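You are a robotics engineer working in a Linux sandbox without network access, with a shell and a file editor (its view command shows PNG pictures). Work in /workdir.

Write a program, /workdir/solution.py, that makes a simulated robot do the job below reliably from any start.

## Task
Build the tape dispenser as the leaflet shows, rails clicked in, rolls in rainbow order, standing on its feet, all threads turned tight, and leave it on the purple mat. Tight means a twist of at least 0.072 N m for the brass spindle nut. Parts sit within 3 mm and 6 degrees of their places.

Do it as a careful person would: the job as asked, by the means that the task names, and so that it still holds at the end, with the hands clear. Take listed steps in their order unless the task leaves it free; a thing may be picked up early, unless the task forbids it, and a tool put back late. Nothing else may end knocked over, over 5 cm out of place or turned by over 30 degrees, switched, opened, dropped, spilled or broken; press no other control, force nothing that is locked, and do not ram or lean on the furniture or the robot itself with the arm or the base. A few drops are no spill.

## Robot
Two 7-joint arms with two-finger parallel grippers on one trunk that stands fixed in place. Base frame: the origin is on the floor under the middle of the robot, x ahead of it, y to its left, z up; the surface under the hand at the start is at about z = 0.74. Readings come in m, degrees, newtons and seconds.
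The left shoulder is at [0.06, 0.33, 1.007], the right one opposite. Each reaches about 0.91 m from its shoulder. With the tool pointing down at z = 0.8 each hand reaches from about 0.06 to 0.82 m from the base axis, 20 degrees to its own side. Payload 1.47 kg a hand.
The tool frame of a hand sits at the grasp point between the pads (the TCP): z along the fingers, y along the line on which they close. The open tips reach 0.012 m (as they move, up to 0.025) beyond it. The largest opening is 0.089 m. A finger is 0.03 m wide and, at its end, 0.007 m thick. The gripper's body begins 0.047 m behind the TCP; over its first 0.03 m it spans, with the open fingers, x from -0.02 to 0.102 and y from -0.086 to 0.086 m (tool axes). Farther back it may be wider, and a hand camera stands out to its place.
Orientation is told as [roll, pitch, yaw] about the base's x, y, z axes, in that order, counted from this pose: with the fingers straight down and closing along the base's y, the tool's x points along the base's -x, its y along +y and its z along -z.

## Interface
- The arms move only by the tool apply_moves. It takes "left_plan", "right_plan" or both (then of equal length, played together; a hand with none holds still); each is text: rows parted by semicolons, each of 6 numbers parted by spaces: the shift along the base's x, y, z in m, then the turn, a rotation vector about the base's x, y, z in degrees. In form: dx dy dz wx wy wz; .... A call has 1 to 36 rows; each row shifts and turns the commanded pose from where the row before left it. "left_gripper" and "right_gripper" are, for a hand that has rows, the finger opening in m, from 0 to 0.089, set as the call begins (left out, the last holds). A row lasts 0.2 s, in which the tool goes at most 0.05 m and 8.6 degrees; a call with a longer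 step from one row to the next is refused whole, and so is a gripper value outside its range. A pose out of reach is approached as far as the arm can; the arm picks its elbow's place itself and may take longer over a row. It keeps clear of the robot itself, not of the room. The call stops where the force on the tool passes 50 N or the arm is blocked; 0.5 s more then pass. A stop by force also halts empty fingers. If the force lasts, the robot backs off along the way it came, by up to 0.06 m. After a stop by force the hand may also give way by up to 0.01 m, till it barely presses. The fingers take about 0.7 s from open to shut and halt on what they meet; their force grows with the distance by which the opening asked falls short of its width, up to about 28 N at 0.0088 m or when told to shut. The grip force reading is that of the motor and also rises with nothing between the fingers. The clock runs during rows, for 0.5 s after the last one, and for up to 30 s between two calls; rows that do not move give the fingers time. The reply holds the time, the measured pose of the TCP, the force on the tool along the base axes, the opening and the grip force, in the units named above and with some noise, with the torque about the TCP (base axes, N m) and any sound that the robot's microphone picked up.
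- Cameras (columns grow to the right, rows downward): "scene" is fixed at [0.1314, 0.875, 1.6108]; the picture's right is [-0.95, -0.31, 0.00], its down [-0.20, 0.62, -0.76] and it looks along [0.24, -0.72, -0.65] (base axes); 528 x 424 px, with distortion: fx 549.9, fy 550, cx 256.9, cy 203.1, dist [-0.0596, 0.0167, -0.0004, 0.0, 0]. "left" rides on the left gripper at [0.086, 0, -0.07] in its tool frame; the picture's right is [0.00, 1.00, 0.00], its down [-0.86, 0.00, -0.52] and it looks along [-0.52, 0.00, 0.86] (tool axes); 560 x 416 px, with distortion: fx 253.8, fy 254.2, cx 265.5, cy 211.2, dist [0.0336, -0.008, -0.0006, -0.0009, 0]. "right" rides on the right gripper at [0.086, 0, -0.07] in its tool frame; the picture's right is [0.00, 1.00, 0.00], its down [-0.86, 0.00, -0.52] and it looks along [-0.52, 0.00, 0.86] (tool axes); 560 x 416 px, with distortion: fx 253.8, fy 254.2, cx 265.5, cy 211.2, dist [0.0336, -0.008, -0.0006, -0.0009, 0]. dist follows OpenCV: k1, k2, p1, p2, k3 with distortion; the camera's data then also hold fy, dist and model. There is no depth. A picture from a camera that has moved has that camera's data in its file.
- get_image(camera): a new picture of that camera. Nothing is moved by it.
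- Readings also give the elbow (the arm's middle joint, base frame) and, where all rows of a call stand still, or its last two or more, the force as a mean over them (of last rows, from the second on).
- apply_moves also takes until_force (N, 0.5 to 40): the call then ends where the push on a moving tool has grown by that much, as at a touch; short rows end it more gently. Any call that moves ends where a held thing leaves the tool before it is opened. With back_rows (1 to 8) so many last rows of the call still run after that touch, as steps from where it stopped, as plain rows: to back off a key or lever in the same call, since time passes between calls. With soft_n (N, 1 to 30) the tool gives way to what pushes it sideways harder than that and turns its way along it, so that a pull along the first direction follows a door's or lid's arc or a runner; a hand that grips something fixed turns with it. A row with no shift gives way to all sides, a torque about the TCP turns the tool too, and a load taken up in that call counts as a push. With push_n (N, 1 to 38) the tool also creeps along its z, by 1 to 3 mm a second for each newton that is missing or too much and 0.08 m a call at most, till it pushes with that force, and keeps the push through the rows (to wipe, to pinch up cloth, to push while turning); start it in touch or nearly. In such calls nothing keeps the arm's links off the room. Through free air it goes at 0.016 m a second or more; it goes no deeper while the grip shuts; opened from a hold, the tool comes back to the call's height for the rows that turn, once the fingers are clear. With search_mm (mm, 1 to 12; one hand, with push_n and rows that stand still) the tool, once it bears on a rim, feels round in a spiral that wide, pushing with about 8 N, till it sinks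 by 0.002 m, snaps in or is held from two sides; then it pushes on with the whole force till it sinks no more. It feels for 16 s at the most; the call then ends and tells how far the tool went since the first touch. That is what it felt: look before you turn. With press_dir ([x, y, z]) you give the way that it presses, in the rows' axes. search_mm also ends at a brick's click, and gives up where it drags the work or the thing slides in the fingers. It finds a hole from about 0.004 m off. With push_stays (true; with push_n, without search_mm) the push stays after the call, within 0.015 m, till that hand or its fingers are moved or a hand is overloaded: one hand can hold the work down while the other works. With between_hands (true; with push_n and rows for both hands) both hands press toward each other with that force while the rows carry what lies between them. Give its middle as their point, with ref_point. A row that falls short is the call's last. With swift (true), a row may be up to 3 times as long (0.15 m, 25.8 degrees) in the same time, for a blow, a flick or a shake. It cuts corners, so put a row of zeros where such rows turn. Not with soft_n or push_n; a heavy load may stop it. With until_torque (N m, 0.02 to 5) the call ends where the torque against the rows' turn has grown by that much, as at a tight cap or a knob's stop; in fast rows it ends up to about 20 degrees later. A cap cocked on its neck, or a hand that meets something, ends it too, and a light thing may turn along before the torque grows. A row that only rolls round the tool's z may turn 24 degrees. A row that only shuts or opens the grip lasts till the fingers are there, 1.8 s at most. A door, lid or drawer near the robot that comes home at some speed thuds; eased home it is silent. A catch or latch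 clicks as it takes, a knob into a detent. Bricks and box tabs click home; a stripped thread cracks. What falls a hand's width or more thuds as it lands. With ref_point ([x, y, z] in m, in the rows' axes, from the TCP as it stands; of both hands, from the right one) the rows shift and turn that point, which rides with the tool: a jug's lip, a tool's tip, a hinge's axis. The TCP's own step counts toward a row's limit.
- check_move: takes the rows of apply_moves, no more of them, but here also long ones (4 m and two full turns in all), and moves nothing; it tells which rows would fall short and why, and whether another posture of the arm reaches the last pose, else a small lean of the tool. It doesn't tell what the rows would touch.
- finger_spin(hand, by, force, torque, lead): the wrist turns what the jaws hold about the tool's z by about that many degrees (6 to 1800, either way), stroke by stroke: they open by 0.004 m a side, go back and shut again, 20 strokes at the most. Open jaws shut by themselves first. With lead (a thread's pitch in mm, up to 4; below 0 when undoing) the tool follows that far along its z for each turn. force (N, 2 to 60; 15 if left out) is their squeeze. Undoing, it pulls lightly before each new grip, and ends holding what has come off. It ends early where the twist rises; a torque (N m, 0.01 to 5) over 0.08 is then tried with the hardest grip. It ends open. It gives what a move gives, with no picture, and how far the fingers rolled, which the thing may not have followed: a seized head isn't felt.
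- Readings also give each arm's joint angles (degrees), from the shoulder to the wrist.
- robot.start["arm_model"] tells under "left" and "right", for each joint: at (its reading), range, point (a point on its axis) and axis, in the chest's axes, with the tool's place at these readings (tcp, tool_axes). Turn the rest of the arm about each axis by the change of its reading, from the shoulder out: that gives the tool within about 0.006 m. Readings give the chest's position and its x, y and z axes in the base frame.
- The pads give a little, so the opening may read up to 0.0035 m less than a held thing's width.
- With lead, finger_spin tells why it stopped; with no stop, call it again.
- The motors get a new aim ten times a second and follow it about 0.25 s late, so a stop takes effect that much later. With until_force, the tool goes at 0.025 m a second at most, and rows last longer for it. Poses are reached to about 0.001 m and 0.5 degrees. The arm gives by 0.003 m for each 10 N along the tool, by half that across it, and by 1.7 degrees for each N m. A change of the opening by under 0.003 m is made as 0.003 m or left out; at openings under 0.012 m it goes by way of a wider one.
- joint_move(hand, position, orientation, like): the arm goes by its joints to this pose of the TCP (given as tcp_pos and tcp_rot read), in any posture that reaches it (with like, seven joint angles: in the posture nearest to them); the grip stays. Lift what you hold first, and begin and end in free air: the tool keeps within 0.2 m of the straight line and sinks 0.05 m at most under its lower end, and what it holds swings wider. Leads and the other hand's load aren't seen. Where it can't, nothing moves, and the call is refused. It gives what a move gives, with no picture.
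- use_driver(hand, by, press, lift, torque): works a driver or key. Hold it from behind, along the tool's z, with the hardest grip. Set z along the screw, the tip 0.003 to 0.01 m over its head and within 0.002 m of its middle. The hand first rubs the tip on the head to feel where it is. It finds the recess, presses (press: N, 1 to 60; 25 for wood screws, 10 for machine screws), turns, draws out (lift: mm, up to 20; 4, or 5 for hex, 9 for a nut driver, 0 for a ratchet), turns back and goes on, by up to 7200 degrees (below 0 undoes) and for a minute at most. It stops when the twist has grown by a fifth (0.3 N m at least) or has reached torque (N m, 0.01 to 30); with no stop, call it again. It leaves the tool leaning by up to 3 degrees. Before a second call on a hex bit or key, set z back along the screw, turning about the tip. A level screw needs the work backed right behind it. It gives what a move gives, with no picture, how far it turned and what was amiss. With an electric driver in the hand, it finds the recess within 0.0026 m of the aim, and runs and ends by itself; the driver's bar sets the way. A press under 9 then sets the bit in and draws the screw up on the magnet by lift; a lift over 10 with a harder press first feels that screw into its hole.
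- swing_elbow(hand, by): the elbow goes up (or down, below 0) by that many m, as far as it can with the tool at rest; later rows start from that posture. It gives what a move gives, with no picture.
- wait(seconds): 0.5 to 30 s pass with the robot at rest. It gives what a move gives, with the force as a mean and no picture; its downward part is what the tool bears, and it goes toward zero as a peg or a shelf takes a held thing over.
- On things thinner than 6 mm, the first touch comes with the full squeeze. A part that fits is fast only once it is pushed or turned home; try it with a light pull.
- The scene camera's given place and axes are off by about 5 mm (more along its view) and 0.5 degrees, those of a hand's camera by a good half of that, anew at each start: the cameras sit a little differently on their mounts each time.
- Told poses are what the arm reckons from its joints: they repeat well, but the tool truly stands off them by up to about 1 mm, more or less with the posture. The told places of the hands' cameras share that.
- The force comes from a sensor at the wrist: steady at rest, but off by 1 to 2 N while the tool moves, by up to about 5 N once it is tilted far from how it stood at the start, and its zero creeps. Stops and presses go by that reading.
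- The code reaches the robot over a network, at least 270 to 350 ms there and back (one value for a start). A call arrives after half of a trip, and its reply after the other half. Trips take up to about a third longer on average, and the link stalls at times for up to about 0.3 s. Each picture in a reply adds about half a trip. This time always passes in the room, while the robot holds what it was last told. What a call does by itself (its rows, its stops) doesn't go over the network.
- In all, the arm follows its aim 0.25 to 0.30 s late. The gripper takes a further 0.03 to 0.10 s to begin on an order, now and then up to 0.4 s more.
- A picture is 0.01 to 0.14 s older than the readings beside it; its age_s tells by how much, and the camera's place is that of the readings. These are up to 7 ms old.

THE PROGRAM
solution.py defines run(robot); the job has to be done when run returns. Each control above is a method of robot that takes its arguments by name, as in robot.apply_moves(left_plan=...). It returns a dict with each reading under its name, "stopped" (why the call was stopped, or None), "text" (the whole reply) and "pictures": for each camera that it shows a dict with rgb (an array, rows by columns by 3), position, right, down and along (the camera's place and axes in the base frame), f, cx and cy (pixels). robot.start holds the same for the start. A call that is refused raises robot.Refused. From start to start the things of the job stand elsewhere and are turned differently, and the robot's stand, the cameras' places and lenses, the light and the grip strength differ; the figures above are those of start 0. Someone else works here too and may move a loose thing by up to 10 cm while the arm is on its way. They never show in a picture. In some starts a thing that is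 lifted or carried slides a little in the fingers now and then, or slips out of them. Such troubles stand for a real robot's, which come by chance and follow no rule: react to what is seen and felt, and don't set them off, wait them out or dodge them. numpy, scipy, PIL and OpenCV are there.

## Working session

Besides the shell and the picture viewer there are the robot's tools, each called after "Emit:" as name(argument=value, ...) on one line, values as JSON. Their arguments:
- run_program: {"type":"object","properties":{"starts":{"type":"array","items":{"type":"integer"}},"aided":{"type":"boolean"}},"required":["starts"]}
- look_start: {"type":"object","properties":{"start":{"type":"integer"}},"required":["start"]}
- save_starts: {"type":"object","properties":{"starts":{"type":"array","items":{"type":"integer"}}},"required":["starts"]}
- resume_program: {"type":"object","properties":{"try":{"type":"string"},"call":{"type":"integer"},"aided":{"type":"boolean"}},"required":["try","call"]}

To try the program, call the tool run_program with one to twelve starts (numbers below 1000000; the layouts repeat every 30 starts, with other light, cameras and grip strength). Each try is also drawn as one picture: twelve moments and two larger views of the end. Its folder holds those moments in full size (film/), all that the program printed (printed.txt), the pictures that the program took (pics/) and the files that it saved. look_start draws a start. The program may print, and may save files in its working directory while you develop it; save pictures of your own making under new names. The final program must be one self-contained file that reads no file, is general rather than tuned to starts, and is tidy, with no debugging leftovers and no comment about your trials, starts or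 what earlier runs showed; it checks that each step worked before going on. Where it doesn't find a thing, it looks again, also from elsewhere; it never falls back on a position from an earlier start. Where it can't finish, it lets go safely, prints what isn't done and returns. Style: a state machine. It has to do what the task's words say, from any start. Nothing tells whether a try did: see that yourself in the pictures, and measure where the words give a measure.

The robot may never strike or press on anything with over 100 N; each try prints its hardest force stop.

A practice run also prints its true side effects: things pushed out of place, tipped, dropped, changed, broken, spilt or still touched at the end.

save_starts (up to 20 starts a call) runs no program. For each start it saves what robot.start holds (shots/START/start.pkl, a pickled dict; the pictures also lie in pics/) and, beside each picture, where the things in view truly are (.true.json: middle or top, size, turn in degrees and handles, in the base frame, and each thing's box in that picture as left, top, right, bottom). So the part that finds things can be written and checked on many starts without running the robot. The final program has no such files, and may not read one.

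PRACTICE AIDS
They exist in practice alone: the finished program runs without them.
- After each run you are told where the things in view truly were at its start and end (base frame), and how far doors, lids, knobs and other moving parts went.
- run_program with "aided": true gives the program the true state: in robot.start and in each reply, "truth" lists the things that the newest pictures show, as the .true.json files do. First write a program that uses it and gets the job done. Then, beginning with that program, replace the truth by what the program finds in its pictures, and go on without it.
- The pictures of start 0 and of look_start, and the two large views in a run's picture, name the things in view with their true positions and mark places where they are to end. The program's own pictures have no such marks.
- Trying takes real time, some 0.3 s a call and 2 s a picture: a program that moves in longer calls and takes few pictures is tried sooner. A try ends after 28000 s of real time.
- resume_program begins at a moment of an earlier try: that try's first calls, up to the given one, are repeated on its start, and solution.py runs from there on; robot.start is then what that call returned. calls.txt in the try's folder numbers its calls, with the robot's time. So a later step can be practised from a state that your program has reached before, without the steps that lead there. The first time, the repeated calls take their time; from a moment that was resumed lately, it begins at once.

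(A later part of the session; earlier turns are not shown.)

```bash
cd /workdir && cat > tab.py <<'E'
import json,glob
for s in range(30):
    th={}
    for c in ['scene','left','right']:
        d=json.load(open(f'shots/{s}/pics/000_{c}.true.json'))
        for t in d['things']:
            k=t['name']
            p=t.get('centre',t.get('top'))
            th[(k,tuple(p))]=t
    print('== start',s)
    for (k,p),t in sorted(th.items()):
        if 'washi' in k: continue
        print('  ',k,p,t['size'],t['yaw'],t.get('tilt'),t.get('foot_top_z'))
    print('   rolls',[(k.split()[0],p[:2]) for (k,p),t in sorted(th.items()) if 'washi' in k], set(tuple(t['size']) for (k,p),t in th.items() if 'washi' in k))
E
python3 tab.py
```

```text
== start 0
   brass spindle nut (0.404, -0.477, 0.759) [0.022, 0.021, 0.014] 92.0 0 [0.752, 0.766]
   dispenser frame (0.432, -0.179, 0.822) [0.054, 0.098, 0.141] -88.0 0 [0.752, 0.893]
   dispenser leaflet (0.761, -0.065, 0.873) [0.42, 0.193, 0.265] -102.0 0 [0.74, 1.005]
   end plate (0.389, -0.36, 0.758) [0.054, 0.098, 0.012] -88.0 0 [0.752, 0.764]
   purple mat (0.386, -0.177, 0.752) [0.79, 0.36] -88.0 None None
   purple project board (0.386, -0.177, 0.764) [0.8, 0.37, 0.048] -88.0 0 [0.74, 0.788]
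   tape rail (0.511, -0.395, 0.819) [0.012, 0.012, 0.126] 92.0 0 [0.756, 0.882]
   tape rail (0.513, -0.45, 0.819) [0.012, 0.012, 0.126] 92.0 0 [0.756, 0.882]
   rolls [('black', (0.383, 0.028)), ('blue', (0.377, 0.167)), ('green', (0.471, -0.039)), ('orange', (0.465, 0.101)), ('purple', (0.462, 0.171)), ('red', (0.386, -0.042)), ('teal', (0.468, 0.031)), ('yellow', (0.38, 0.098))] {(0.04, 0.04, 0.015)}
== start 1
   brass spindle nut (0.425, -0.503, 0.759) [0.022, 0.021, 0.014] 90.0 0 [0.752, 0.766]
   dispenser frame (0.464, -0.206, 0.822) [0.054, 0.098, 0.141] -90.0 0 [0.752, 0.893]
   dispenser leaflet (0.757, -0.121, 0.873) [0.42, 0.193, 0.265] -90.0 0 [0.74, 1.005]
   end plate (0.415, -0.386, 0.758) [0.054, 0.098, 0.012] -90.0 0 [0.752, 0.764]
   purple mat (0.419, -0.203, 0.752) [0.79, 0.36] -90.0 None None
   purple project board (0.419, -0.203, 0.764) [0.8, 0.37, 0.048] -90.0 0 [0.74, 0.788]
   tape rail (0.535, -0.481, 0.819) [0.012, 0.012, 0.126] 90.0 0 [0.756, 0.882]
   tape rail (0.535, -0.425, 0.819) [0.012, 0.012, 0.126] 90.0 0 [0.756, 0.882]
   rolls [('black', (0.424, 0.002)), ('blue', (0.423, 0.142)), ('green', (0.509, -0.068)), ('orange', (0.509, 0.072)), ('purple', (0.508, 0.142)), ('red', (0.424, -0.068)), ('teal', (0.509, 0.002)), ('yellow', (0.424, 0.072))] {(0.04, 0.04, 0.015)}
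== start 2
   brass spindle nut (0.504, -0.388, 0.759) [0.022, 0.021, 0.014] 91.0 0 [0.752, 0.766]
   dispenser frame (0.538, -0.09, 0.822) [0.054, 0.098, 0.141] -89.0 0 [0.752, 0.893]
   end plate (0.492, -0.271, 0.758) [0.054, 0.098, 0.012] -89.0 0 [0.752, 0.764]
   purple mat (0.493, -0.088, 0.752) [0.79, 0.36] -89.0 None None
   purple project board (0.493, -0.088, 0.764) [0.8, 0.37, 0.048] -89.0 0 [0.74, 0.788]
   tape rail (0.612, -0.308, 0.819) [0.012, 0.012, 0.126] 91.0 0 [0.756, 0.882]
   tape rail (0.614, -0.364, 0.819) [0.012, 0.012, 0.126] 91.0 0 [0.756, 0.882]
   rolls [('black', (0.494, 0.117)), ('blue', (0.491, 0.257)), ('green', (0.58, 0.048)), ('orange', (0.577, 0.188)), ('purple', (0.576, 0.258)), ('red', (0.495, 0.047)), ('teal', (0.579, 0.118)), ('yellow', (0.492, 0.187))] {(0.04, 0.04, 0.015)}
== start 3
   brass spindle nut (0.511, -0.436, 0.759) [0.022, 0.021, 0.014] 89.0 0 [0.752, 0.766]
   dispenser frame (0.555, -0.139, 0.822) [0.054, 0.098, 0.141] -91.0 0 [0.752, 0.893]
   dispenser leaflet (0.86, -0.128, 0.873) [0.42, 0.193, 0.265] -78.0 0 [0.74, 1.005]
   end plate (0.503, -0.319, 0.758) [0.054, 0.098, 0.012] -91.0 0 [0.752, 0.764]
   purple mat (0.51, -0.136, 0.752) [0.79, 0.36] -91.0 None None
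   purple project board (0.51, -0.136, 0.764) [0.8, 0.37, 0.048] -91.0 0 [0.74, 0.788]
   tape rail (0.622, -0.415, 0.819) [0.012, 0.012, 0.126] 89.0 0 [0.756, 0.882]
   tape rail (0.622, -0.359, 0.819) [0.012, 0.012, 0.126] 89.0 0 [0.756, 0.882]
   rolls [('black', (0.518, 0.069)), ('blue', (0.52, 0.209)), ('green', (0.602, -0.002)), ('orange', (0.604, 0.138)), ('purple', (0.605, 0.208)), ('red', (0.517, -0.001)), ('teal', (0.603, 0.068)), ('yellow', (0.519, 0.139))] {(0.04, 0.04, 0.015)}
== start 4
   brass spindle nut (0.407, -0.311, 0.759) [0.022, 0.021, 0.014] 90.0 0 [0.752, 0.766]
   dispenser frame (0.447, -0.014, 0.822) [0.054, 0.098, 0.141] -90.0 0 [0.752, 0.893]
   dispenser leaflet (0.76, -0.104, 0.873) [0.42, 0.193, 0.265] -87.0 0 [0.74, 1.005]
   end plate (0.397, -0.194, 0.758) [0.054, 0.098, 0.012] -90.0 0 [0.752, 0.764]
   purple mat (0.402, -0.011, 0.752) [0.79, 0.36] -90.0 None None
   purple project board (0.402, -0.011, 0.764) [0.8, 0.37, 0.048] -90.0 0 [0.74, 0.788]
   tape rail (0.517, -0.289, 0.819) [0.012, 0.012, 0.126] 90.0 0 [0.756, 0.882]
   tape rail (0.517, -0.233, 0.819) [0.012, 0.012, 0.126] 90.0 0 [0.756, 0.882]
   rolls [('black', (0.407, 0.194)), ('blue', (0.407, 0.334)), ('green', (0.492, 0.124)), ('orange', (0.492, 0.264)), ('purple', (0.492, 0.334)), ('red', (0.407, 0.124)), ('teal', (0.492, 0.194)), ('yellow', (0.407, 0.264))] {(0.04, 0.04, 0.015)}
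== start 5
   brass spindle nut (0.384, -0.338, 0.759) [0.022, 0.021, 0.014] 87.0 0 [0.752, 0.766]
   dispenser frame (0.438, -0.043, 0.822) [0.054, 0.098, 0.141] -93.0 0 [0.752, 0.893]
   dispenser leaflet (0.75, -0.052, 0.873) [0.42, 0.193, 0.265] -100.0 0 [0.74, 1.005]
   end plate (0.379, -0.22, 0.758) [0.054, 0.098, 0.012] -93.0 0 [0.752, 0.764]
   purple mat (0.394, -0.038, 0.752) [0.79, 0.36] -93.0 None None
   purple project board (0.394, -0.038, 0.764) [0.8, 0.37, 0.048] -93.0 0 [0.74, 0.788]
   tape rail (0.495, -0.321, 0.819) [0.012, 0.012, 0.126] 87.0 0 [0.756, 0.882]
   tape rail (0.497, -0.265, 0.819) [0.012, 0.012, 0.126] 87.0 0 [0.756, 0.882]
   rolls [('black', (0.409, 0.167)), ('blue', (0.416, 0.306)), ('green', (0.49, 0.093)), ('orange', (0.497, 0.232)), ('purple', (0.5, 0.302)), ('red', (0.405, 0.097)), ('teal', (0.494, 0.162)), ('yellow', (0.412, 0.237))] {(0.04, 0.04, 0.015)}
== start 6
   brass spindle nut (0.431, -0.404, 0.759) [0.022, 0.021, 0.014] 88.0 0 [0.752, 0.766]
   dispenser frame (0.483, -0.109, 0.822) [0.054, 0.098, 0.141] -92.0 0 [0.752, 0.893]
   end plate (0.426, -0.287, 0.758) [0.054, 0.098, 0.012] -92.0 0 [0.752, 0.764]
   purple mat (0.438, -0.104, 0.752) [0.79, 0.36] -92.0 None None
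   purple project board (0.438, -0.104, 0.764) [0.8, 0.37, 0.048] -92.0 0 [0.74, 0.788]
   tape rail (0.542, -0.386, 0.819) [0.012, 0.012, 0.126] 88.0 0 [0.756, 0.882]
   tape rail (0.544, -0.33, 0.819) [0.012, 0.012, 0.126] 88.0 0 [0.756, 0.882]
   rolls [('black', (0.451, 0.101)), ('blue', (0.457, 0.24)), ('green', (0.533, 0.027)), ('orange', (0.539, 0.167)), ('purple', (0.542, 0.237)), ('red', (0.448, 0.031)), ('teal', (0.536, 0.097)), ('yellow', (0.454, 0.171))] {(0.04, 0.04, 0.015)}
== start 7
   brass spindle nut (0.477, -0.399, 0.759) [0.022, 0.021, 0.014] 89.0 0 [0.752, 0.766]
   dispenser frame (0.523, -0.103, 0.822) [0.054, 0.098, 0.141] -91.0 0 [0.752, 0.893]
   end plate (0.469, -0.282, 0.758) [0.054, 0.098, 0.012] -91.0 0 [0.752, 0.764]
   purple mat (0.478, -0.099, 0.752) [0.79, 0.36] -91.0 None None
   purple project board (0.478, -0.099, 0.764) [0.8, 0.37, 0.048] -91.0 0 [0.74, 0.788]
   tape rail (0.587, -0.379, 0.819) [0.012, 0.012, 0.126] 89.0 0 [0.756, 0.882]
   tape rail (0.589, -0.323, 0.819) [0.012, 0.012, 0.126] 89.0 0 [0.756, 0.882]
   rolls [('black', (0.487, 0.106)), ('blue', (0.489, 0.246)), ('green', (0.57, 0.034)), ('orange', (0.573, 0.174)), ('purple', (0.574, 0.244)), ('red', (0.485, 0.036)), ('teal', (0.572, 0.104)), ('yellow', (0.488, 0.176))] {(0.04, 0.04, 0.015)}
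== start 8
   brass spindle nut (0.573, -0.3, 0.759) [0.022, 0.021, 0.014] 92.0 0 [0.752, 0.766]
   dispenser frame (0.604, -0.002, 0.822) [0.054, 0.098, 0.141] -88.0 0 [0.752, 0.893]
   end plate (0.559, -0.183, 0.758) [0.054, 0.098, 0.012] -88.0 0 [0.752, 0.764]
   purple mat (0.559, 0.0, 0.752) [0.79, 0.36] -88.0 None None
   purple project board (0.559, 0.0, 0.764) [0.8, 0.37, 0.048] -88.0 0 [0.74, 0.788]
   tape rail (0.68, -0.219, 0.819) [0.012, 0.012, 0.126] 92.0 0 [0.756, 0.882]
   tape rail (0.682, -0.275, 0.819) [0.012, 0.012, 0.126] 92.0 0 [0.756, 0.882]
   rolls [('black', (0.558, 0.205)), ('blue', (0.554, 0.345)), ('green', (0.645, 0.137)), ('orange', (0.641, 0.277)), ('purple', (0.639, 0.347)), ('red', (0.56, 0.135)), ('teal', (0.643, 0.207)), ('yellow', (0.556, 0.275))] {(0.04, 0.04, 0.015)}
== start 9
   brass spindle nut (0.44, -0.333, 0.759) [0.022, 0.021, 0.014] 89.0 0 [0.752, 0.766]
   dispenser frame (0.484, -0.037, 0.822) [0.054, 0.098, 0.141] -91.0 0 [0.752, 0.893]
   dispenser leaflet (0.826, -0.077, 0.873) [0.42, 0.193, 0.265] -85.0 0 [0.74, 1.005]
   end plate (0.432, -0.216, 0.758) [0.054, 0.098, 0.012] -91.0 0 [0.752, 0.764]
   purple mat (0.439, -0.033, 0.752) [0.79, 0.36] -91.0 None None
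   purple project board (0.439, -0.033, 0.764) [0.8, 0.37, 0.048] -91.0 0 [0.74, 0.788]
   tape rail (0.55, -0.313, 0.819) [0.012, 0.012, 0.126] 89.0 0 [0.756, 0.882]
   tape rail (0.551, -0.257, 0.819) [0.012, 0.012, 0.126] 89.0 0 [0.756, 0.882]
   rolls [('black', (0.448, 0.172)), ('blue', (0.45, 0.312)), ('green', (0.532, 0.101)), ('orange', (0.534, 0.241)), ('purple', (0.535, 0.311)), ('red', (0.447, 0.102)), ('teal', (0.533, 0.171)), ('yellow', (0.449, 0.242))] {(0.04, 0.04, 0.015)}
== start 10
   brass spindle nut (0.397, -0.54, 0.759) [0.022, 0.021, 0.014] 88.0 0 [0.752, 0.766]
   dispenser frame (0.445, -0.245, 0.822) [0.054, 0.098, 0.141] -92.0 0 [0.752, 0.893]
   dispenser leaflet (0.744, -0.063, 0.873) [0.42, 0.193, 0.265] -92.0 0 [0.74, 1.005]
   end plate (0.39, -0.423, 0.758) [0.054, 0.098, 0.012] -92.0 0 [0.752, 0.764]
   purple mat (0.4, -0.24, 0.752) [0.79, 0.36] -92.0 None None
   purple project board (0.4, -0.24, 0.764) [0.8, 0.37, 0.048] -92.0 0 [0.74, 0.788]
   tape rail (0.507, -0.522, 0.819) [0.012, 0.012, 0.126] 88.0 0 [0.756, 0.882]
   tape rail (0.509, -0.466, 0.819) [0.012, 0.012, 0.126] 88.0 0 [0.756, 0.882]
   rolls [('black', (0.411, -0.036)), ('blue', (0.415, 0.104)), ('green', (0.494, -0.108)), ('orange', (0.498, 0.032)), ('purple', (0.5, 0.102)), ('red', (0.409, -0.106)), ('teal', (0.496, -0.038)), ('yellow', (0.413, 0.034))] {(0.04, 0.04, 0.015)}
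== start 11
   brass spindle nut (0.576, -0.453, 0.759) [0.022, 0.021, 0.014] 90.0 0 [0.752, 0.766]
   dispenser frame (0.615, -0.156, 0.822) [0.054, 0.098, 0.141] -90.0 0 [0.752, 0.893]
   end plate (0.566, -0.336, 0.758) [0.054, 0.098, 0.012] -90.0 0 [0.752, 0.764]
   purple mat (0.57, -0.153, 0.752) [0.79, 0.36] -90.0 None None
   purple project board (0.57, -0.153, 0.764) [0.8, 0.37, 0.048] -90.0 0 [0.74, 0.788]
   tape rail (0.686, -0.431, 0.819) [0.012, 0.012, 0.126] 90.0 0 [0.756, 0.882]
   tape rail (0.686, -0.375, 0.819) [0.012, 0.012, 0.126] 90.0 0 [0.756, 0.882]
   rolls [('black', (0.574, 0.052)), ('blue', (0.573, 0.192)), ('green', (0.659, -0.018)), ('orange', (0.658, 0.122)), ('purple', (0.658, 0.192)), ('red', (0.574, -0.018)), ('teal', (0.659, 0.052)), ('yellow', (0.573, 0.122))] {(0.04, 0.04, 0.015)}
== start 12
   brass spindle nut (0.564, -0.392, 0.759) [0.022, 0.021, 0.014] 89.0 0 [0.752, 0.766]
   dispenser frame (0.611, -0.096, 0.822) [0.054, 0.098, 0.141] -91.0 0 [0.752, 0.893]
   end plate (0.557, -0.275, 0.758) [0.054, 0.098, 0.012] -91.0 0 [0.752, 0.764]
   purple mat (0.566, -0.092, 0.752) [0.79, 0.36] -91.0 None None
   purple project board (0.566, -0.092, 0.764) [0.8, 0.37, 0.048] -91.0 0 [0.74, 0.788]
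   tape rail (0.675, -0.372, 0.819) [0.012, 0.012, 0.126] 89.0 0 [0.756, 0.882]
   tape rail (0.676, -0.316, 0.819) [0.012, 0.012, 0.126] 89.0 0 [0.756, 0.882]
   rolls [('black', (0.575, 0.113)), ('blue', (0.578, 0.253)), ('green', (0.658, 0.041)), ('orange', (0.661, 0.181)), ('purple', (0.663, 0.251)), ('red', (0.573, 0.043)), ('teal', (0.66, 0.111)), ('yellow', (0.576, 0.183))] {(0.04, 0.04, 0.015)}
== start 13
   brass spindle nut (0.534, -0.449, 0.759) [0.022, 0.021, 0.014] 88.0 0 [0.752, 0.766]
   dispenser frame (0.585, -0.153, 0.822) [0.054, 0.098, 0.141] -92.0 0 [0.752, 0.893]
   end plate (0.528, -0.332, 0.758) [0.054, 0.098, 0.012] -92.0 0 [0.752, 0.764]
   purple mat (0.54, -0.149, 0.752) [0.79, 0.36] -92.0 None None
   purple project board (0.54, -0.149, 0.764) [0.8, 0.37, 0.048] -92.0 0 [0.74, 0.788]
   tape rail (0.645, -0.431, 0.819) [0.012, 0.012, 0.126] 88.0 0 [0.756, 0.882]
   tape rail (0.647, -0.375, 0.819) [0.012, 0.012, 0.126] 88.0 0 [0.756, 0.882]
   rolls [('black', (0.552, 0.056)), ('blue', (0.558, 0.196)), ('green', (0.635, -0.017)), ('orange', (0.64, 0.123)), ('purple', (0.642, 0.193)), ('red', (0.55, -0.014)), ('teal', (0.637, 0.053)), ('yellow', (0.555, 0.126))] {(0.04, 0.04, 0.015)}
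== start 14
   brass spindle nut (0.533, -0.391, 0.759) [0.022, 0.021, 0.014] 92.0 0 [0.752, 0.766]
   dispenser frame (0.563, -0.093, 0.822) [0.054, 0.098, 0.141] -88.0 0 [0.752, 0.893]
   end plate (0.519, -0.274, 0.758) [0.054, 0.098, 0.012] -88.0 0 [0.752, 0.764]
   purple mat (0.518, -0.091, 0.752) [0.79, 0.36] -88.0 None None
   purple project board (0.518, -0.091, 0.764) [0.8, 0.37, 0.048] -88.0 0 [0.74, 0.788]
   tape rail (0.64, -0.309, 0.819) [0.012, 0.012, 0.126] 92.0 0 [0.756, 0.882]
   tape rail (0.642, -0.365, 0.819) [0.012, 0.012, 0.126] 92.0 0 [0.756, 0.882]
   rolls [('black', (0.516, 0.114)), ('blue', (0.511, 0.254)), ('green', (0.603, 0.047)), ('orange', (0.599, 0.187)), ('purple', (0.596, 0.257)), ('red', (0.518, 0.044)), ('teal', (0.601, 0.117)), ('yellow', (0.514, 0.184))] {(0.04, 0.04, 0.015)}
== start 15
   brass spindle nut (0.531, -0.54, 0.759) [0.022, 0.021, 0.014] 90.0 0 [0.752, 0.766]
   dispenser frame (0.572, -0.243, 0.822) [0.054, 0.098, 0.141] -90.0 0 [0.752, 0.893]
   end plate (0.521, -0.423, 0.758) [0.054, 0.098, 0.012] -90.0 0 [0.752, 0.764]
   letter b peg (0.628, -0.763, 0.764) [0.016, 0.016, 0.033] -180.0 0 [0.748, 0.781]
   purple mat (0.527, -0.24, 0.752) [0.79, 0.36] -90.0 None None
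   purple project board (0.527, -0.24, 0.764) [0.8, 0.37, 0.048] -90.0 0 [0.74, 0.788]
   tape rail (0.641, -0.518, 0.819) [0.012, 0.012, 0.126] 90.0 0 [0.756, 0.882]
   tape rail (0.641, -0.462, 0.819) [0.012, 0.012, 0.126] 90.0 0 [0.756, 0.882]
   rolls [('black', (0.533, -0.035)), ('blue', (0.533, 0.105)), ('green', (0.618, -0.105)), ('orange', (0.618, 0.035)), ('purple', (0.618, 0.105)), ('red', (0.533, -0.105)), ('teal', (0.618, -0.035)), ('yellow', (0.533, 0.035))] {(0.04, 0.04, 0.015)}
== start 16
   brass spindle nut (0.484, -0.434, 0.759) [0.022, 0.021, 0.014] 91.0 0 [0.752, 0.766]
   dispenser frame (0.52, -0.137, 0.822) [0.054, 0.098, 0.141] -89.0 0 [0.752, 0.893]
   end plate (0.473, -0.318, 0.758) [0.054, 0.098, 0.012] -89.0 0 [0.752, 0.764]
   purple mat (0.475, -0.135, 0.752) [0.79, 0.36] -89.0 None None
   purple project board (0.475, -0.135, 0.764) [0.8, 0.37, 0.048] -89.0 0 [0.74, 0.788]
   tape rail (0.593, -0.355, 0.819) [0.012, 0.012, 0.126] 91.0 0 [0.756, 0.882]
   tape rail (0.594, -0.411, 0.819) [0.012, 0.012, 0.126] 91.0 0 [0.756, 0.882]
   rolls [('black', (0.478, 0.071)), ('blue', (0.476, 0.21)), ('green', (0.564, 0.002)), ('orange', (0.562, 0.142)), ('purple', (0.561, 0.212)), ('red', (0.479, 0.001)), ('teal', (0.563, 0.072)), ('yellow', (0.477, 0.141))] {(0.04, 0.04, 0.015)}
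== start 17
   brass spindle nut (0.456, -0.449, 0.759) [0.022, 0.021, 0.014] 90.0 0 [0.752, 0.766]
   dispenser frame (0.498, -0.152, 0.822) [0.054, 0.098, 0.141] -90.0 0 [0.752, 0.893]
   end plate (0.447, -0.332, 0.758) [0.054, 0.098, 0.012] -90.0 0 [0.752, 0.764]
   purple mat (0.453, -0.149, 0.752) [0.79, 0.36] -90.0 None None
   purple project board (0.453, -0.149, 0.764) [0.8, 0.37, 0.048] -90.0 0 [0.74, 0.788]
   tape rail (0.566, -0.427, 0.819) [0.012, 0.012, 0.126] 90.0 0 [0.756, 0.882]
   tape rail (0.567, -0.371, 0.819) [0.012, 0.012, 0.126] 90.0 0 [0.756, 0.882]
   rolls [('black', (0.46, 0.056)), ('blue', (0.461, 0.196)), ('green', (0.544, -0.014)), ('orange', (0.545, 0.126)), ('purple', (0.546, 0.196)), ('red', (0.459, -0.014)), ('teal', (0.545, 0.056)), ('yellow', (0.46, 0.126))] {(0.04, 0.04, 0.015)}
== start 18
   brass spindle nut (0.532, -0.486, 0.759) [0.022, 0.021, 0.014] 87.0 0 [0.752, 0.766]
   dispenser frame (0.589, -0.192, 0.822) [0.054, 0.098, 0.141] -93.0 0 [0.752, 0.893]
   end plate (0.528, -0.369, 0.758) [0.054, 0.098, 0.012] -93.0 0 [0.752, 0.764]
   purple mat (0.544, -0.186, 0.752) [0.79, 0.36] -93.0 None None
   purple project board (0.544, -0.186, 0.764) [0.8, 0.37, 0.048] -93.0 0 [0.74, 0.788]
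   tape rail (0.643, -0.471, 0.819) [0.012, 0.012, 0.126] 87.0 0 [0.756, 0.882]
   tape rail (0.646, -0.415, 0.819) [0.012, 0.012, 0.126] 87.0 0 [0.756, 0.882]
   rolls [('black', (0.561, 0.018)), ('blue', (0.569, 0.158)), ('green', (0.642, -0.057)), ('orange', (0.65, 0.083)), ('purple', (0.654, 0.153)), ('red', (0.557, -0.052)), ('teal', (0.646, 0.013)), ('yellow', (0.565, 0.088))] {(0.04, 0.04, 0.015)}
== start 19
   brass spindle nut (0.479, -0.482, 0.759) [0.022, 0.021, 0.014] 94.0 0 [0.752, 0.766]
   dispenser frame (0.501, -0.183, 0.822) [0.054, 0.098, 0.141] -86.0 0 [0.752, 0.893]
   dispenser leaflet (0.823, -0.094, 0.873) [0.42, 0.193, 0.265] -97.0 0 [0.74, 1.005]
   end plate (0.462, -0.366, 0.758) [0.054, 0.098, 0.012] -86.0 0 [0.752, 0.764]
   purple mat (0.456, -0.183, 0.752) [0.79, 0.36] -86.0 None None
   purple project board (0.456, -0.183, 0.764) [0.8, 0.37, 0.048] -86.0 0 [0.74, 0.788]
   tape rail (0.584, -0.397, 0.819) [0.012, 0.012, 0.126] 94.0 0 [0.756, 0.882]
   tape rail (0.588, -0.453, 0.819) [0.012, 0.012, 0.126] 94.0 0 [0.756, 0.882]
   rolls [('black', (0.448, 0.022)), ('blue', (0.439, 0.162)), ('green', (0.537, -0.042)), ('orange', (0.528, 0.098)), ('purple', (0.524, 0.167)), ('red', (0.452, -0.048)), ('teal', (0.533, 0.028)), ('yellow', (0.444, 0.092))] {(0.04, 0.04, 0.015)}
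== start 20
   brass spindle nut (0.445, -0.358, 0.759) [0.022, 0.021, 0.014] 92.0 0 [0.752, 0.766]
   dispenser frame (0.476, -0.06, 0.822) [0.054, 0.098, 0.141] -88.0 0 [0.752, 0.893]
   dispenser leaflet (0.826, -0.017, 0.873) [0.42, 0.193, 0.265] -99.0 0 [0.74, 1.005]
   end plate (0.431, -0.241, 0.758) [0.054, 0.098, 0.012] -88.0 0 [0.752, 0.764]
   purple mat (0.431, -0.058, 0.752) [0.79, 0.36] -88.0 None None
   purple project board (0.431, -0.058, 0.764) [0.8, 0.37, 0.048] -88.0 0 [0.74, 0.788]
   tape rail (0.553, -0.276, 0.819) [0.012, 0.012, 0.126] 92.0 0 [0.756, 0.882]
   tape rail (0.554, -0.332, 0.819) [0.012, 0.012, 0.126] 92.0 0 [0.756, 0.882]
   rolls [('black', (0.43, 0.147)), ('blue', (0.426, 0.287)), ('green', (0.517, 0.08)), ('orange', (0.513, 0.22)), ('purple', (0.511, 0.29)), ('red', (0.432, 0.077)), ('teal', (0.515, 0.15)), ('yellow', (0.428, 0.217))] {(0.04, 0.04, 0.015)}
== start 21
   brass spindle nut (0.512, -0.439, 0.759) [0.022, 0.021, 0.014] 90.0 0 [0.752, 0.766]
   dispenser frame (0.551, -0.142, 0.822) [0.054, 0.098, 0.141] -90.0 0 [0.752, 0.893]
   end plate (0.502, -0.322, 0.758) [0.054, 0.098, 0.012] -90.0 0 [0.752, 0.764]
   purple mat (0.506, -0.139, 0.752) [0.79, 0.36] -90.0 None None
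   purple project board (0.506, -0.139, 0.764) [0.8, 0.37, 0.048] -90.0 0 [0.74, 0.788]
   tape rail (0.622, -0.417, 0.819) [0.012, 0.012, 0.126] 90.0 0 [0.756, 0.882]
   tape rail (0.622, -0.361, 0.819) [0.012, 0.012, 0.126] 90.0 0 [0.756, 0.882]
   rolls [('black', (0.51, 0.066)), ('blue', (0.51, 0.206)), ('green', (0.596, -0.004)), ('orange', (0.595, 0.136)), ('purple', (0.595, 0.206)), ('red', (0.511, -0.004)), ('teal', (0.595, 0.066)), ('yellow', (0.51, 0.136))] {(0.04, 0.04, 0.015)}
== start 22
   brass spindle nut (0.553, -0.501, 0.759) [0.022, 0.021, 0.014] 89.0 0 [0.752, 0.766]
   dispenser frame (0.597, -0.205, 0.822) [0.054, 0.098, 0.141] -91.0 0 [0.752, 0.893]
   end plate (0.544, -0.384, 0.758) [0.054, 0.098, 0.012] -91.0 0 [0.752, 0.764]
   purple mat (0.552, -0.201, 0.752) [0.79, 0.36] -91.0 None None
   purple project board (0.552, -0.201, 0.764) [0.8, 0.37, 0.048] -91.0 0 [0.74, 0.788]
   tape rail (0.663, -0.481, 0.819) [0.012, 0.012, 0.126] 89.0 0 [0.756, 0.882]
   tape rail (0.664, -0.425, 0.819) [0.012, 0.012, 0.126] 89.0 0 [0.756, 0.882]
   rolls [('black', (0.561, 0.004)), ('blue', (0.563, 0.144)), ('green', (0.645, -0.068)), ('orange', (0.647, 0.072)), ('purple', (0.648, 0.142)), ('red', (0.56, -0.066)), ('teal', (0.646, 0.002)), ('yellow', (0.562, 0.074))] {(0.04, 0.04, 0.015)}
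== start 23
   brass spindle nut (0.514, -0.424, 0.759) [0.022, 0.021, 0.014] 93.0 0 [0.752, 0.766]
   dispenser frame (0.541, -0.125, 0.822) [0.054, 0.098, 0.141] -87.0 0 [0.752, 0.893]
   end plate (0.499, -0.307, 0.758) [0.054, 0.098, 0.012] -87.0 0 [0.752, 0.764]
   purple mat (0.496, -0.124, 0.752) [0.79, 0.36] -87.0 None None
   purple project board (0.496, -0.124, 0.764) [0.8, 0.37, 0.048] -87.0 0 [0.74, 0.788]
   tape rail (0.621, -0.341, 0.819) [0.012, 0.012, 0.126] 93.0 0 [0.756, 0.882]
   tape rail (0.623, -0.397, 0.819) [0.012, 0.012, 0.126] 93.0 0 [0.756, 0.882]
   rolls [('black', (0.492, 0.081)), ('blue', (0.485, 0.22)), ('green', (0.58, 0.015)), ('orange', (0.573, 0.154)), ('purple', (0.57, 0.224)), ('red', (0.495, 0.011)), ('teal', (0.577, 0.084)), ('yellow', (0.488, 0.151))] {(0.04, 0.04, 0.015)}
== start 24
   brass spindle nut (0.503, -0.382, 0.759) [0.022, 0.021, 0.014] 91.0 0 [0.752, 0.766]
   dispenser frame (0.537, -0.084, 0.822) [0.054, 0.098, 0.141] -89.0 0 [0.752, 0.893]
   end plate (0.491, -0.265, 0.758) [0.054, 0.098, 0.012] -89.0 0 [0.752, 0.764]
   purple mat (0.491, -0.082, 0.752) [0.79, 0.36] -89.0 None None
   purple project board (0.491, -0.082, 0.764) [0.8, 0.37, 0.048] -89.0 0 [0.74, 0.788]
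   tape rail (0.612, -0.301, 0.819) [0.012, 0.012, 0.126] 91.0 0 [0.756, 0.882]
   tape rail (0.613, -0.357, 0.819) [0.012, 0.012, 0.126] 91.0 0 [0.756, 0.882]
   rolls [('black', (0.492, 0.123)), ('blue', (0.488, 0.263)), ('green', (0.578, 0.055)), ('orange', (0.575, 0.195)), ('purple', (0.573, 0.265)), ('red', (0.493, 0.053)), ('teal', (0.577, 0.125)), ('yellow', (0.49, 0.193))] {(0.04, 0.04, 0.015)}
== start 25
   brass spindle nut (0.474, -0.378, 0.759) [0.022, 0.021, 0.014] 93.0 0 [0.752, 0.766]
   dispenser frame (0.497, -0.079, 0.822) [0.054, 0.098, 0.141] -87.0 0 [0.752, 0.893]
   end plate (0.457, -0.261, 0.758) [0.054, 0.098, 0.012] -87.0 0 [0.752, 0.764]
   purple mat (0.452, -0.079, 0.752) [0.79, 0.36] -87.0 None None
   purple project board (0.452, -0.079, 0.764) [0.8, 0.37, 0.048] -87.0 0 [0.74, 0.788]
   tape rail (0.579, -0.294, 0.819) [0.012, 0.012, 0.126] 93.0 0 [0.756, 0.882]
   tape rail (0.582, -0.35, 0.819) [0.012, 0.012, 0.126] 93.0 0 [0.756, 0.882]
   rolls [('black', (0.445, 0.126)), ('blue', (0.437, 0.266)), ('green', (0.534, 0.061)), ('orange', (0.526, 0.201)), ('purple', (0.522, 0.271)), ('red', (0.449, 0.057)), ('teal', (0.53, 0.131)), ('yellow', (0.441, 0.196))] {(0.04, 0.04, 0.015)}
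== start 26
   brass spindle nut (0.485, -0.431, 0.759) [0.022, 0.021, 0.014] 89.0 0 [0.752, 0.766]
   dispenser frame (0.528, -0.135, 0.822) [0.054, 0.098, 0.141] -91.0 0 [0.752, 0.893]
   end plate (0.476, -0.314, 0.758) [0.054, 0.098, 0.012] -91.0 0 [0.752, 0.764]
   purple mat (0.483, -0.131, 0.752) [0.79, 0.36] -91.0 None None
   purple project board (0.483, -0.131, 0.764) [0.8, 0.37, 0.048] -91.0 0 [0.74, 0.788]
   tape rail (0.595, -0.411, 0.819) [0.012, 0.012, 0.126] 89.0 0 [0.756, 0.882]
   tape rail (0.596, -0.355, 0.819) [0.012, 0.012, 0.126] 89.0 0 [0.756, 0.882]
   rolls [('black', (0.49, 0.074)), ('blue', (0.492, 0.214)), ('green', (0.575, 0.003)), ('orange', (0.576, 0.143)), ('purple', (0.577, 0.213)), ('red', (0.49, 0.004)), ('teal', (0.575, 0.073)), ('yellow', (0.491, 0.144))] {(0.04, 0.04, 0.015)}
== start 27
   brass spindle nut (0.473, -0.451, 0.759) [0.022, 0.021, 0.014] 89.0 0 [0.752, 0.766]
   dispenser frame (0.516, -0.155, 0.822) [0.054, 0.098, 0.141] -91.0 0 [0.752, 0.893]
   dispenser leaflet (0.815, -0.144, 0.873) [0.42, 0.193, 0.265] -81.0 0 [0.74, 1.005]
   end plate (0.464, -0.334, 0.758) [0.054, 0.098, 0.012] -91.0 0 [0.752, 0.764]
   purple mat (0.472, -0.151, 0.752) [0.79, 0.36] -91.0 None None
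   purple project board (0.472, -0.151, 0.764) [0.8, 0.37, 0.048] -91.0 0 [0.74, 0.788]
   tape rail (0.583, -0.431, 0.819) [0.012, 0.012, 0.126] 89.0 0 [0.756, 0.882]
   tape rail (0.584, -0.375, 0.819) [0.012, 0.012, 0.126] 89.0 0 [0.756, 0.882]
   rolls [('black', (0.479, 0.053)), ('blue', (0.481, 0.193)), ('green', (0.563, -0.018)), ('orange', (0.565, 0.122)), ('purple', (0.566, 0.192)), ('red', (0.478, -0.016)), ('teal', (0.564, 0.052)), ('yellow', (0.48, 0.123))] {(0.04, 0.04, 0.015)}
== start 28
   brass spindle nut (0.533, -0.368, 0.759) [0.022, 0.021, 0.014] 89.0 0 [0.752, 0.766]
   dispenser frame (0.581, -0.072, 0.822) [0.054, 0.098, 0.141] -91.0 0 [0.752, 0.893]
   end plate (0.526, -0.25, 0.758) [0.054, 0.098, 0.012] -91.0 0 [0.752, 0.764]
   letter e peg (0.72, -0.592, 0.764) [0.016, 0.016, 0.033] 0.0 0 [0.748, 0.781]
   purple mat (0.536, -0.067, 0.752) [0.79, 0.36] -91.0 None None
   purple project board (0.536, -0.067, 0.764) [0.8, 0.37, 0.048] -91.0 0 [0.74, 0.788]
   tape rail (0.644, -0.348, 0.819) [0.012, 0.012, 0.126] 89.0 0 [0.756, 0.882]
   tape rail (0.645, -0.292, 0.819) [0.012, 0.012, 0.126] 89.0 0 [0.756, 0.882]
   rolls [('black', (0.546, 0.137)), ('blue', (0.55, 0.277)), ('green', (0.629, 0.065)), ('orange', (0.633, 0.205)), ('purple', (0.635, 0.275)), ('red', (0.544, 0.067)), ('teal', (0.631, 0.135)), ('yellow', (0.548, 0.207))] {(0.04, 0.04, 0.015)}
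== start 29
   brass spindle nut (0.56, -0.389, 0.759) [0.022, 0.021, 0.014] 88.0 0 [0.752, 0.766]
   dispenser frame (0.611, -0.094, 0.822) [0.054, 0.098, 0.141] -92.0 0 [0.752, 0.893]
   end plate (0.554, -0.272, 0.758) [0.054, 0.098, 0.012] -92.0 0 [0.752, 0.764]
   purple mat (0.567, -0.089, 0.752) [0.79, 0.36] -92.0 None None
   purple project board (0.567, -0.089, 0.764) [0.8, 0.37, 0.048] -92.0 0 [0.74, 0.788]
   tape rail (0.671, -0.371, 0.819) [0.012, 0.012, 0.126] 88.0 0 [0.756, 0.882]
   tape rail (0.673, -0.316, 0.819) [0.012, 0.012, 0.126] 88.0 0 [0.756, 0.882]
   rolls [('black', (0.58, 0.115)), ('blue', (0.585, 0.255)), ('green', (0.662, 0.042)), ('orange', (0.667, 0.182)), ('purple', (0.67, 0.252)), ('red', (0.577, 0.046)), ('teal', (0.665, 0.112)), ('yellow', (0.582, 0.185))] {(0.04, 0.04, 0.015)}
```

```bash
cd /workdir && python3 -c "
import cv2,numpy as np
for k in range(3):
  ims=[cv2.imread(f'shots/{s}/pics/000_scene.png') for s in range(k*10,k*10+10)]
  ims=[cv2.resize(i,(528,424)) for i in ims]
  ims+= [np.zeros_like(ims[0])]*2
  cv2.imwrite(f'/tmp/m{k}.png',np.vstack([np.hstack(ims[i*4:i*4+4]) for i in range(3)]))
"
```

```text
(no output)
```

View /tmp/m0.png

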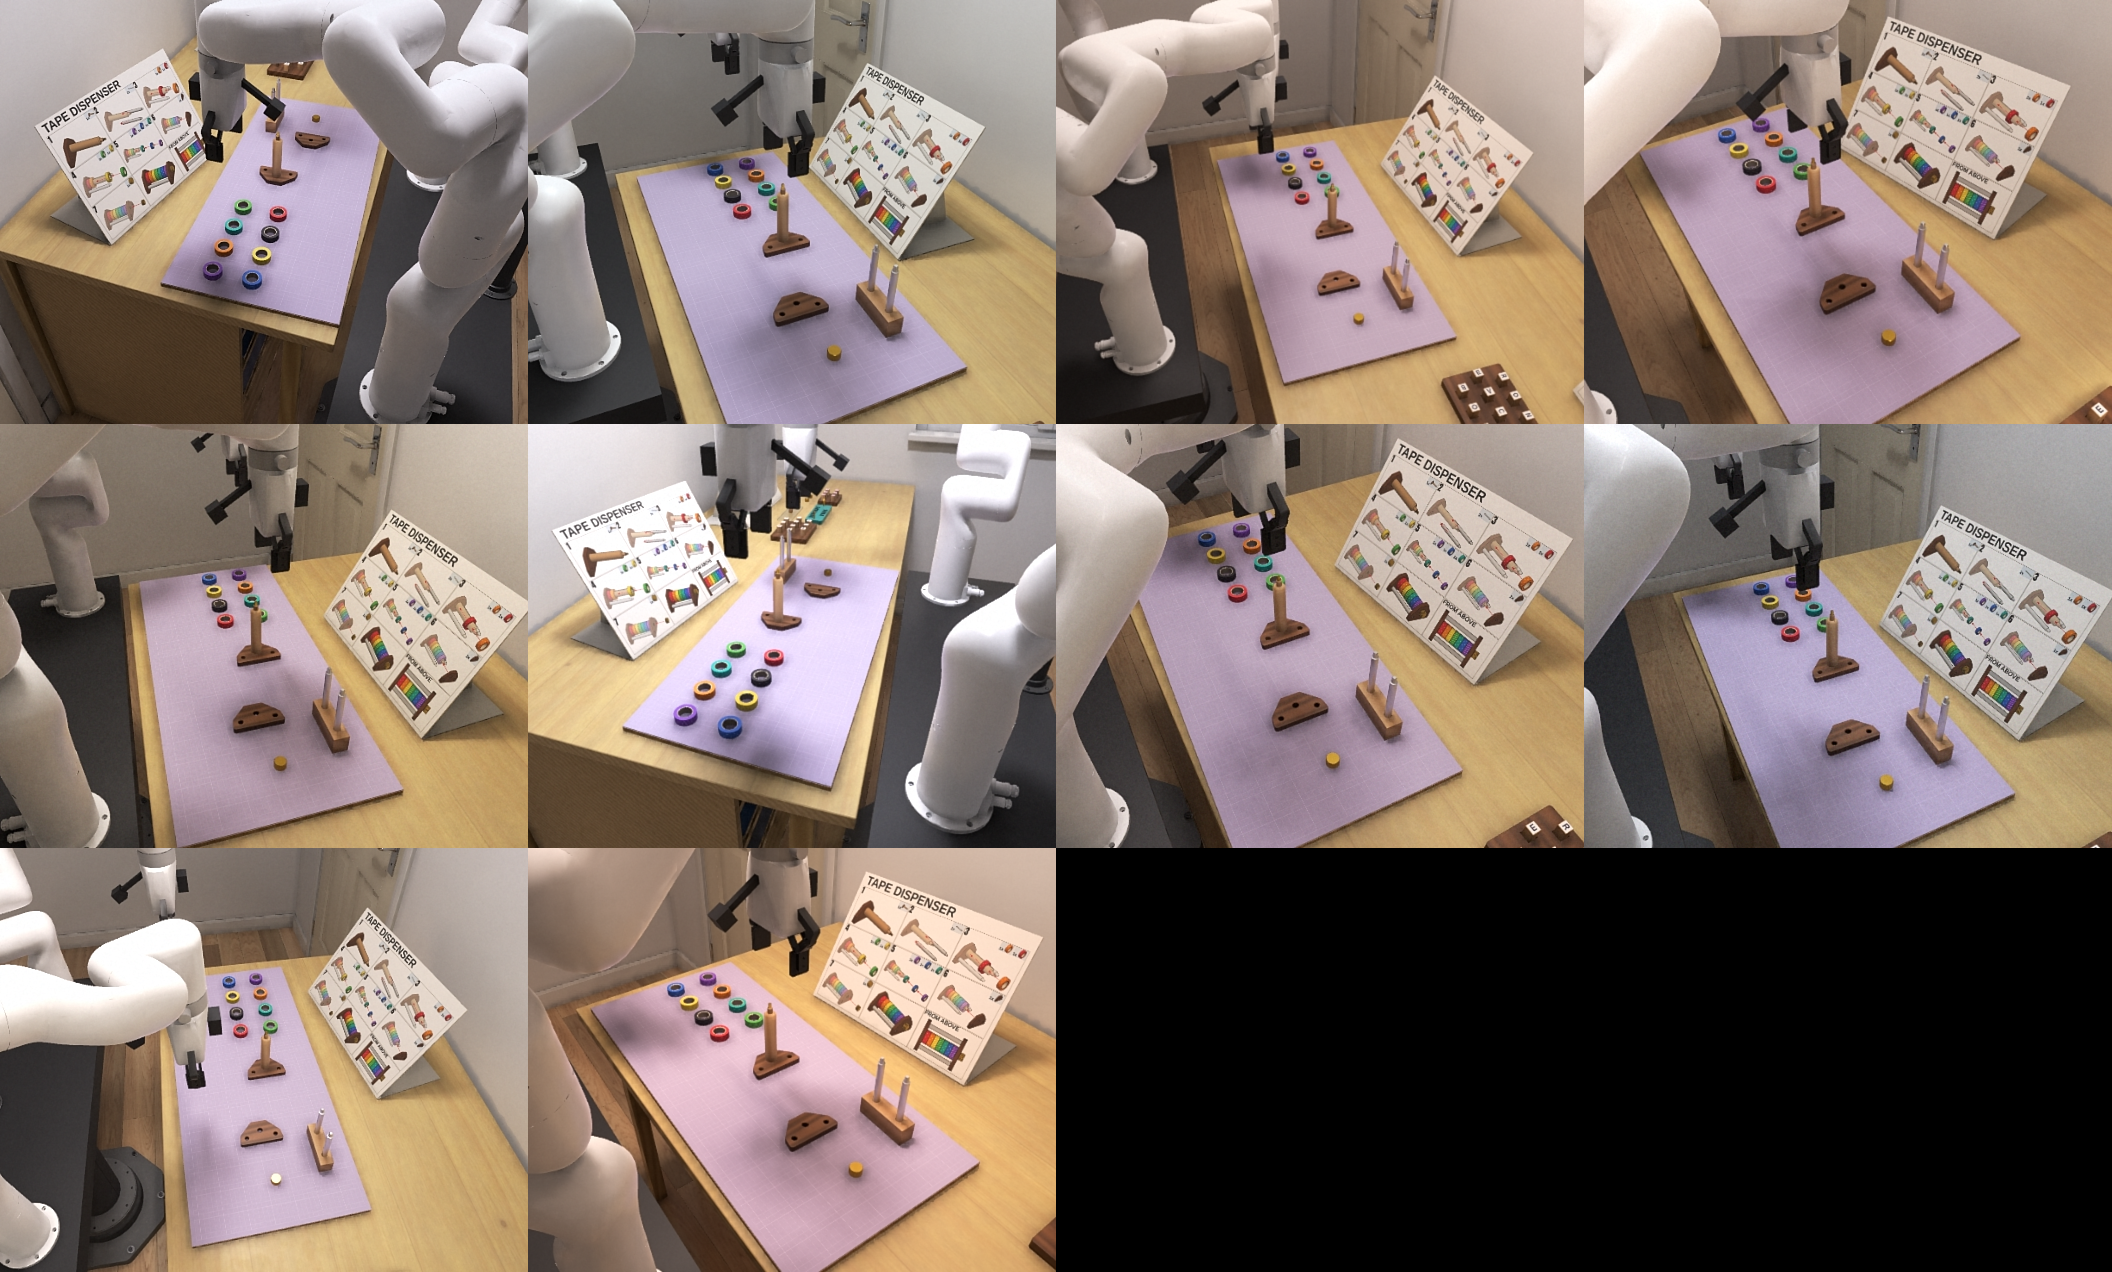

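```bash
mkdir -p /workdir/dev && cd /workdir && cat > dev/lib0.py <<'E'
import numpy as np, cv2, pickle
from scipy.spatial.transform import Rotation as Rot
R0=np.diag([-1.,1.,-1.])
def Rof(rpy): return Rot.from_euler('xyz',rpy,degrees=True).as_matrix()@R0
class B:
    def __init__(s,robot):
        s.r=robot; s.last=robot.start
        s.cmd={h:(np.array(robot.start[h+'_tcp_pos']),Rof(robot.start[h+'_tcp_rot'])) for h in ('left','right')}
        s.n=0
    def pose(s,h): return np.array(s.last[h+'_tcp_pos']),Rof(s.last[h+'_tcp_rot'])
    def go(s,h,p,R=None,grip=None,step=0.04,astep=8,still=0,**kw):
        p0,Ra=s.pose(h)
        if R is None: R=Ra
        R=np.array(R)
        if R.shape==(3,): R=Rof(R)
        d=np.array(p)-p0; w=Rot.from_matrix(R@Ra.T).as_rotvec(degrees=True)
        n=int(max(1,np.ceil(np.linalg.norm(d)/step),np.ceil(np.linalg.norm(w)/astep)))
        row=' '.join('%.6f'%v for v in np.r_[d,w]/n)
        rows=[row]*n+['0 0 0 0 0 0']*still
        a={h+'_plan':';'.join(rows)}
        if grip is not None: a[h+'_gripper']=grip
        a.update(kw)
        s.last=s.r.apply_moves(**a)
        L=s.last
        print('go',h,np.round(p,4),'->',L[h+'_tcp_pos'],L[h+'_tcp_rot'],'F',L[h+'_wrist_force'],'T',L[h+'_torque'],'w',L[h+'_width'],L[h+'_grip_force'],L['stopped'],'t',L['time'], list(L['pictures']) if 'pictures' in L else None)
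        return L
    def pic(s,c,name):
        r=s.r.get_image(camera=c)
        p=r['pictures'][c]
        pickle.dump(r,open(name+'.pkl','wb'))
        cv2.imwrite(name+'.png',p['rgb'][:,:,::-1])
        return p
E
cat > dev/e1.py <<'E'
def run(robot):
    b=B(robot)
    L=b.go('left',[0.50,0.02,1.05],[0,-25,-12])
    print(L['text'])
    print(L.keys())
    b.pic('left','leaf_a')
    b.go('left',[0.60,0.05,1.04],[0,-35,-12]); b.pic('left','leaf_b')
    b.go('left',[0.60,-0.13,1.04],[0,-35,-12]); b.pic('left','leaf_c')
    b.go('left',[0.59,-0.13,0.96],[0,-35,-12]); b.pic('left','leaf_d')
    b.go('left',[0.59,-0.03,0.96],[0,-35,-12]); b.pic('left','leaf_e')
    b.go('left',[0.61,0.07,0.96],[0,-35,-12]); b.pic('left','leaf_f')
    b.go('left',[0.45,0.1,1.0],[0,0,0])
    b.go('left',[0.43,0.1,0.83],[0,0,0]); b.pic('left','rolls')
    b.go('left',[0.45,0.25,1.05],[0,0,0])
    b.go('right',[0.43,-0.18,0.95],[0,0,0]); b.pic('right','frame_a')
    b.go('right',[0.36,-0.18,0.95],[0,0,0]);
    b.go('right',[0.36,-0.18,0.85],[0,-15,0]); b.pic('right','frame_b')
    b.go('right',[0.36,-0.18,0.95],[0,0,0]);
    b.go('right',[0.41,-0.36,0.95],[0,0,0]);
    b.go('right',[0.41,-0.36,0.80],[0,0,0]); b.pic('right','plate')
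    b.go('right',[0.42,-0.477,0.80],[0,0,0]); b.pic('right','nut')
    b.go('right',[0.44,-0.42,0.86],[0,-25,0]); b.pic('right','rails_a')
    b.go('right',[0.44,-0.42,0.95],[0,0,0]);
    b.go('right',[0.53,-0.42,0.92],[0,0,0]); b.pic('right','rails_b')
    r=robot.get_image(camera='scene'); print(r['text'], r.keys())
E
cat dev/lib0.py dev/e1.py > solution.py
```

```text
(no output)
```

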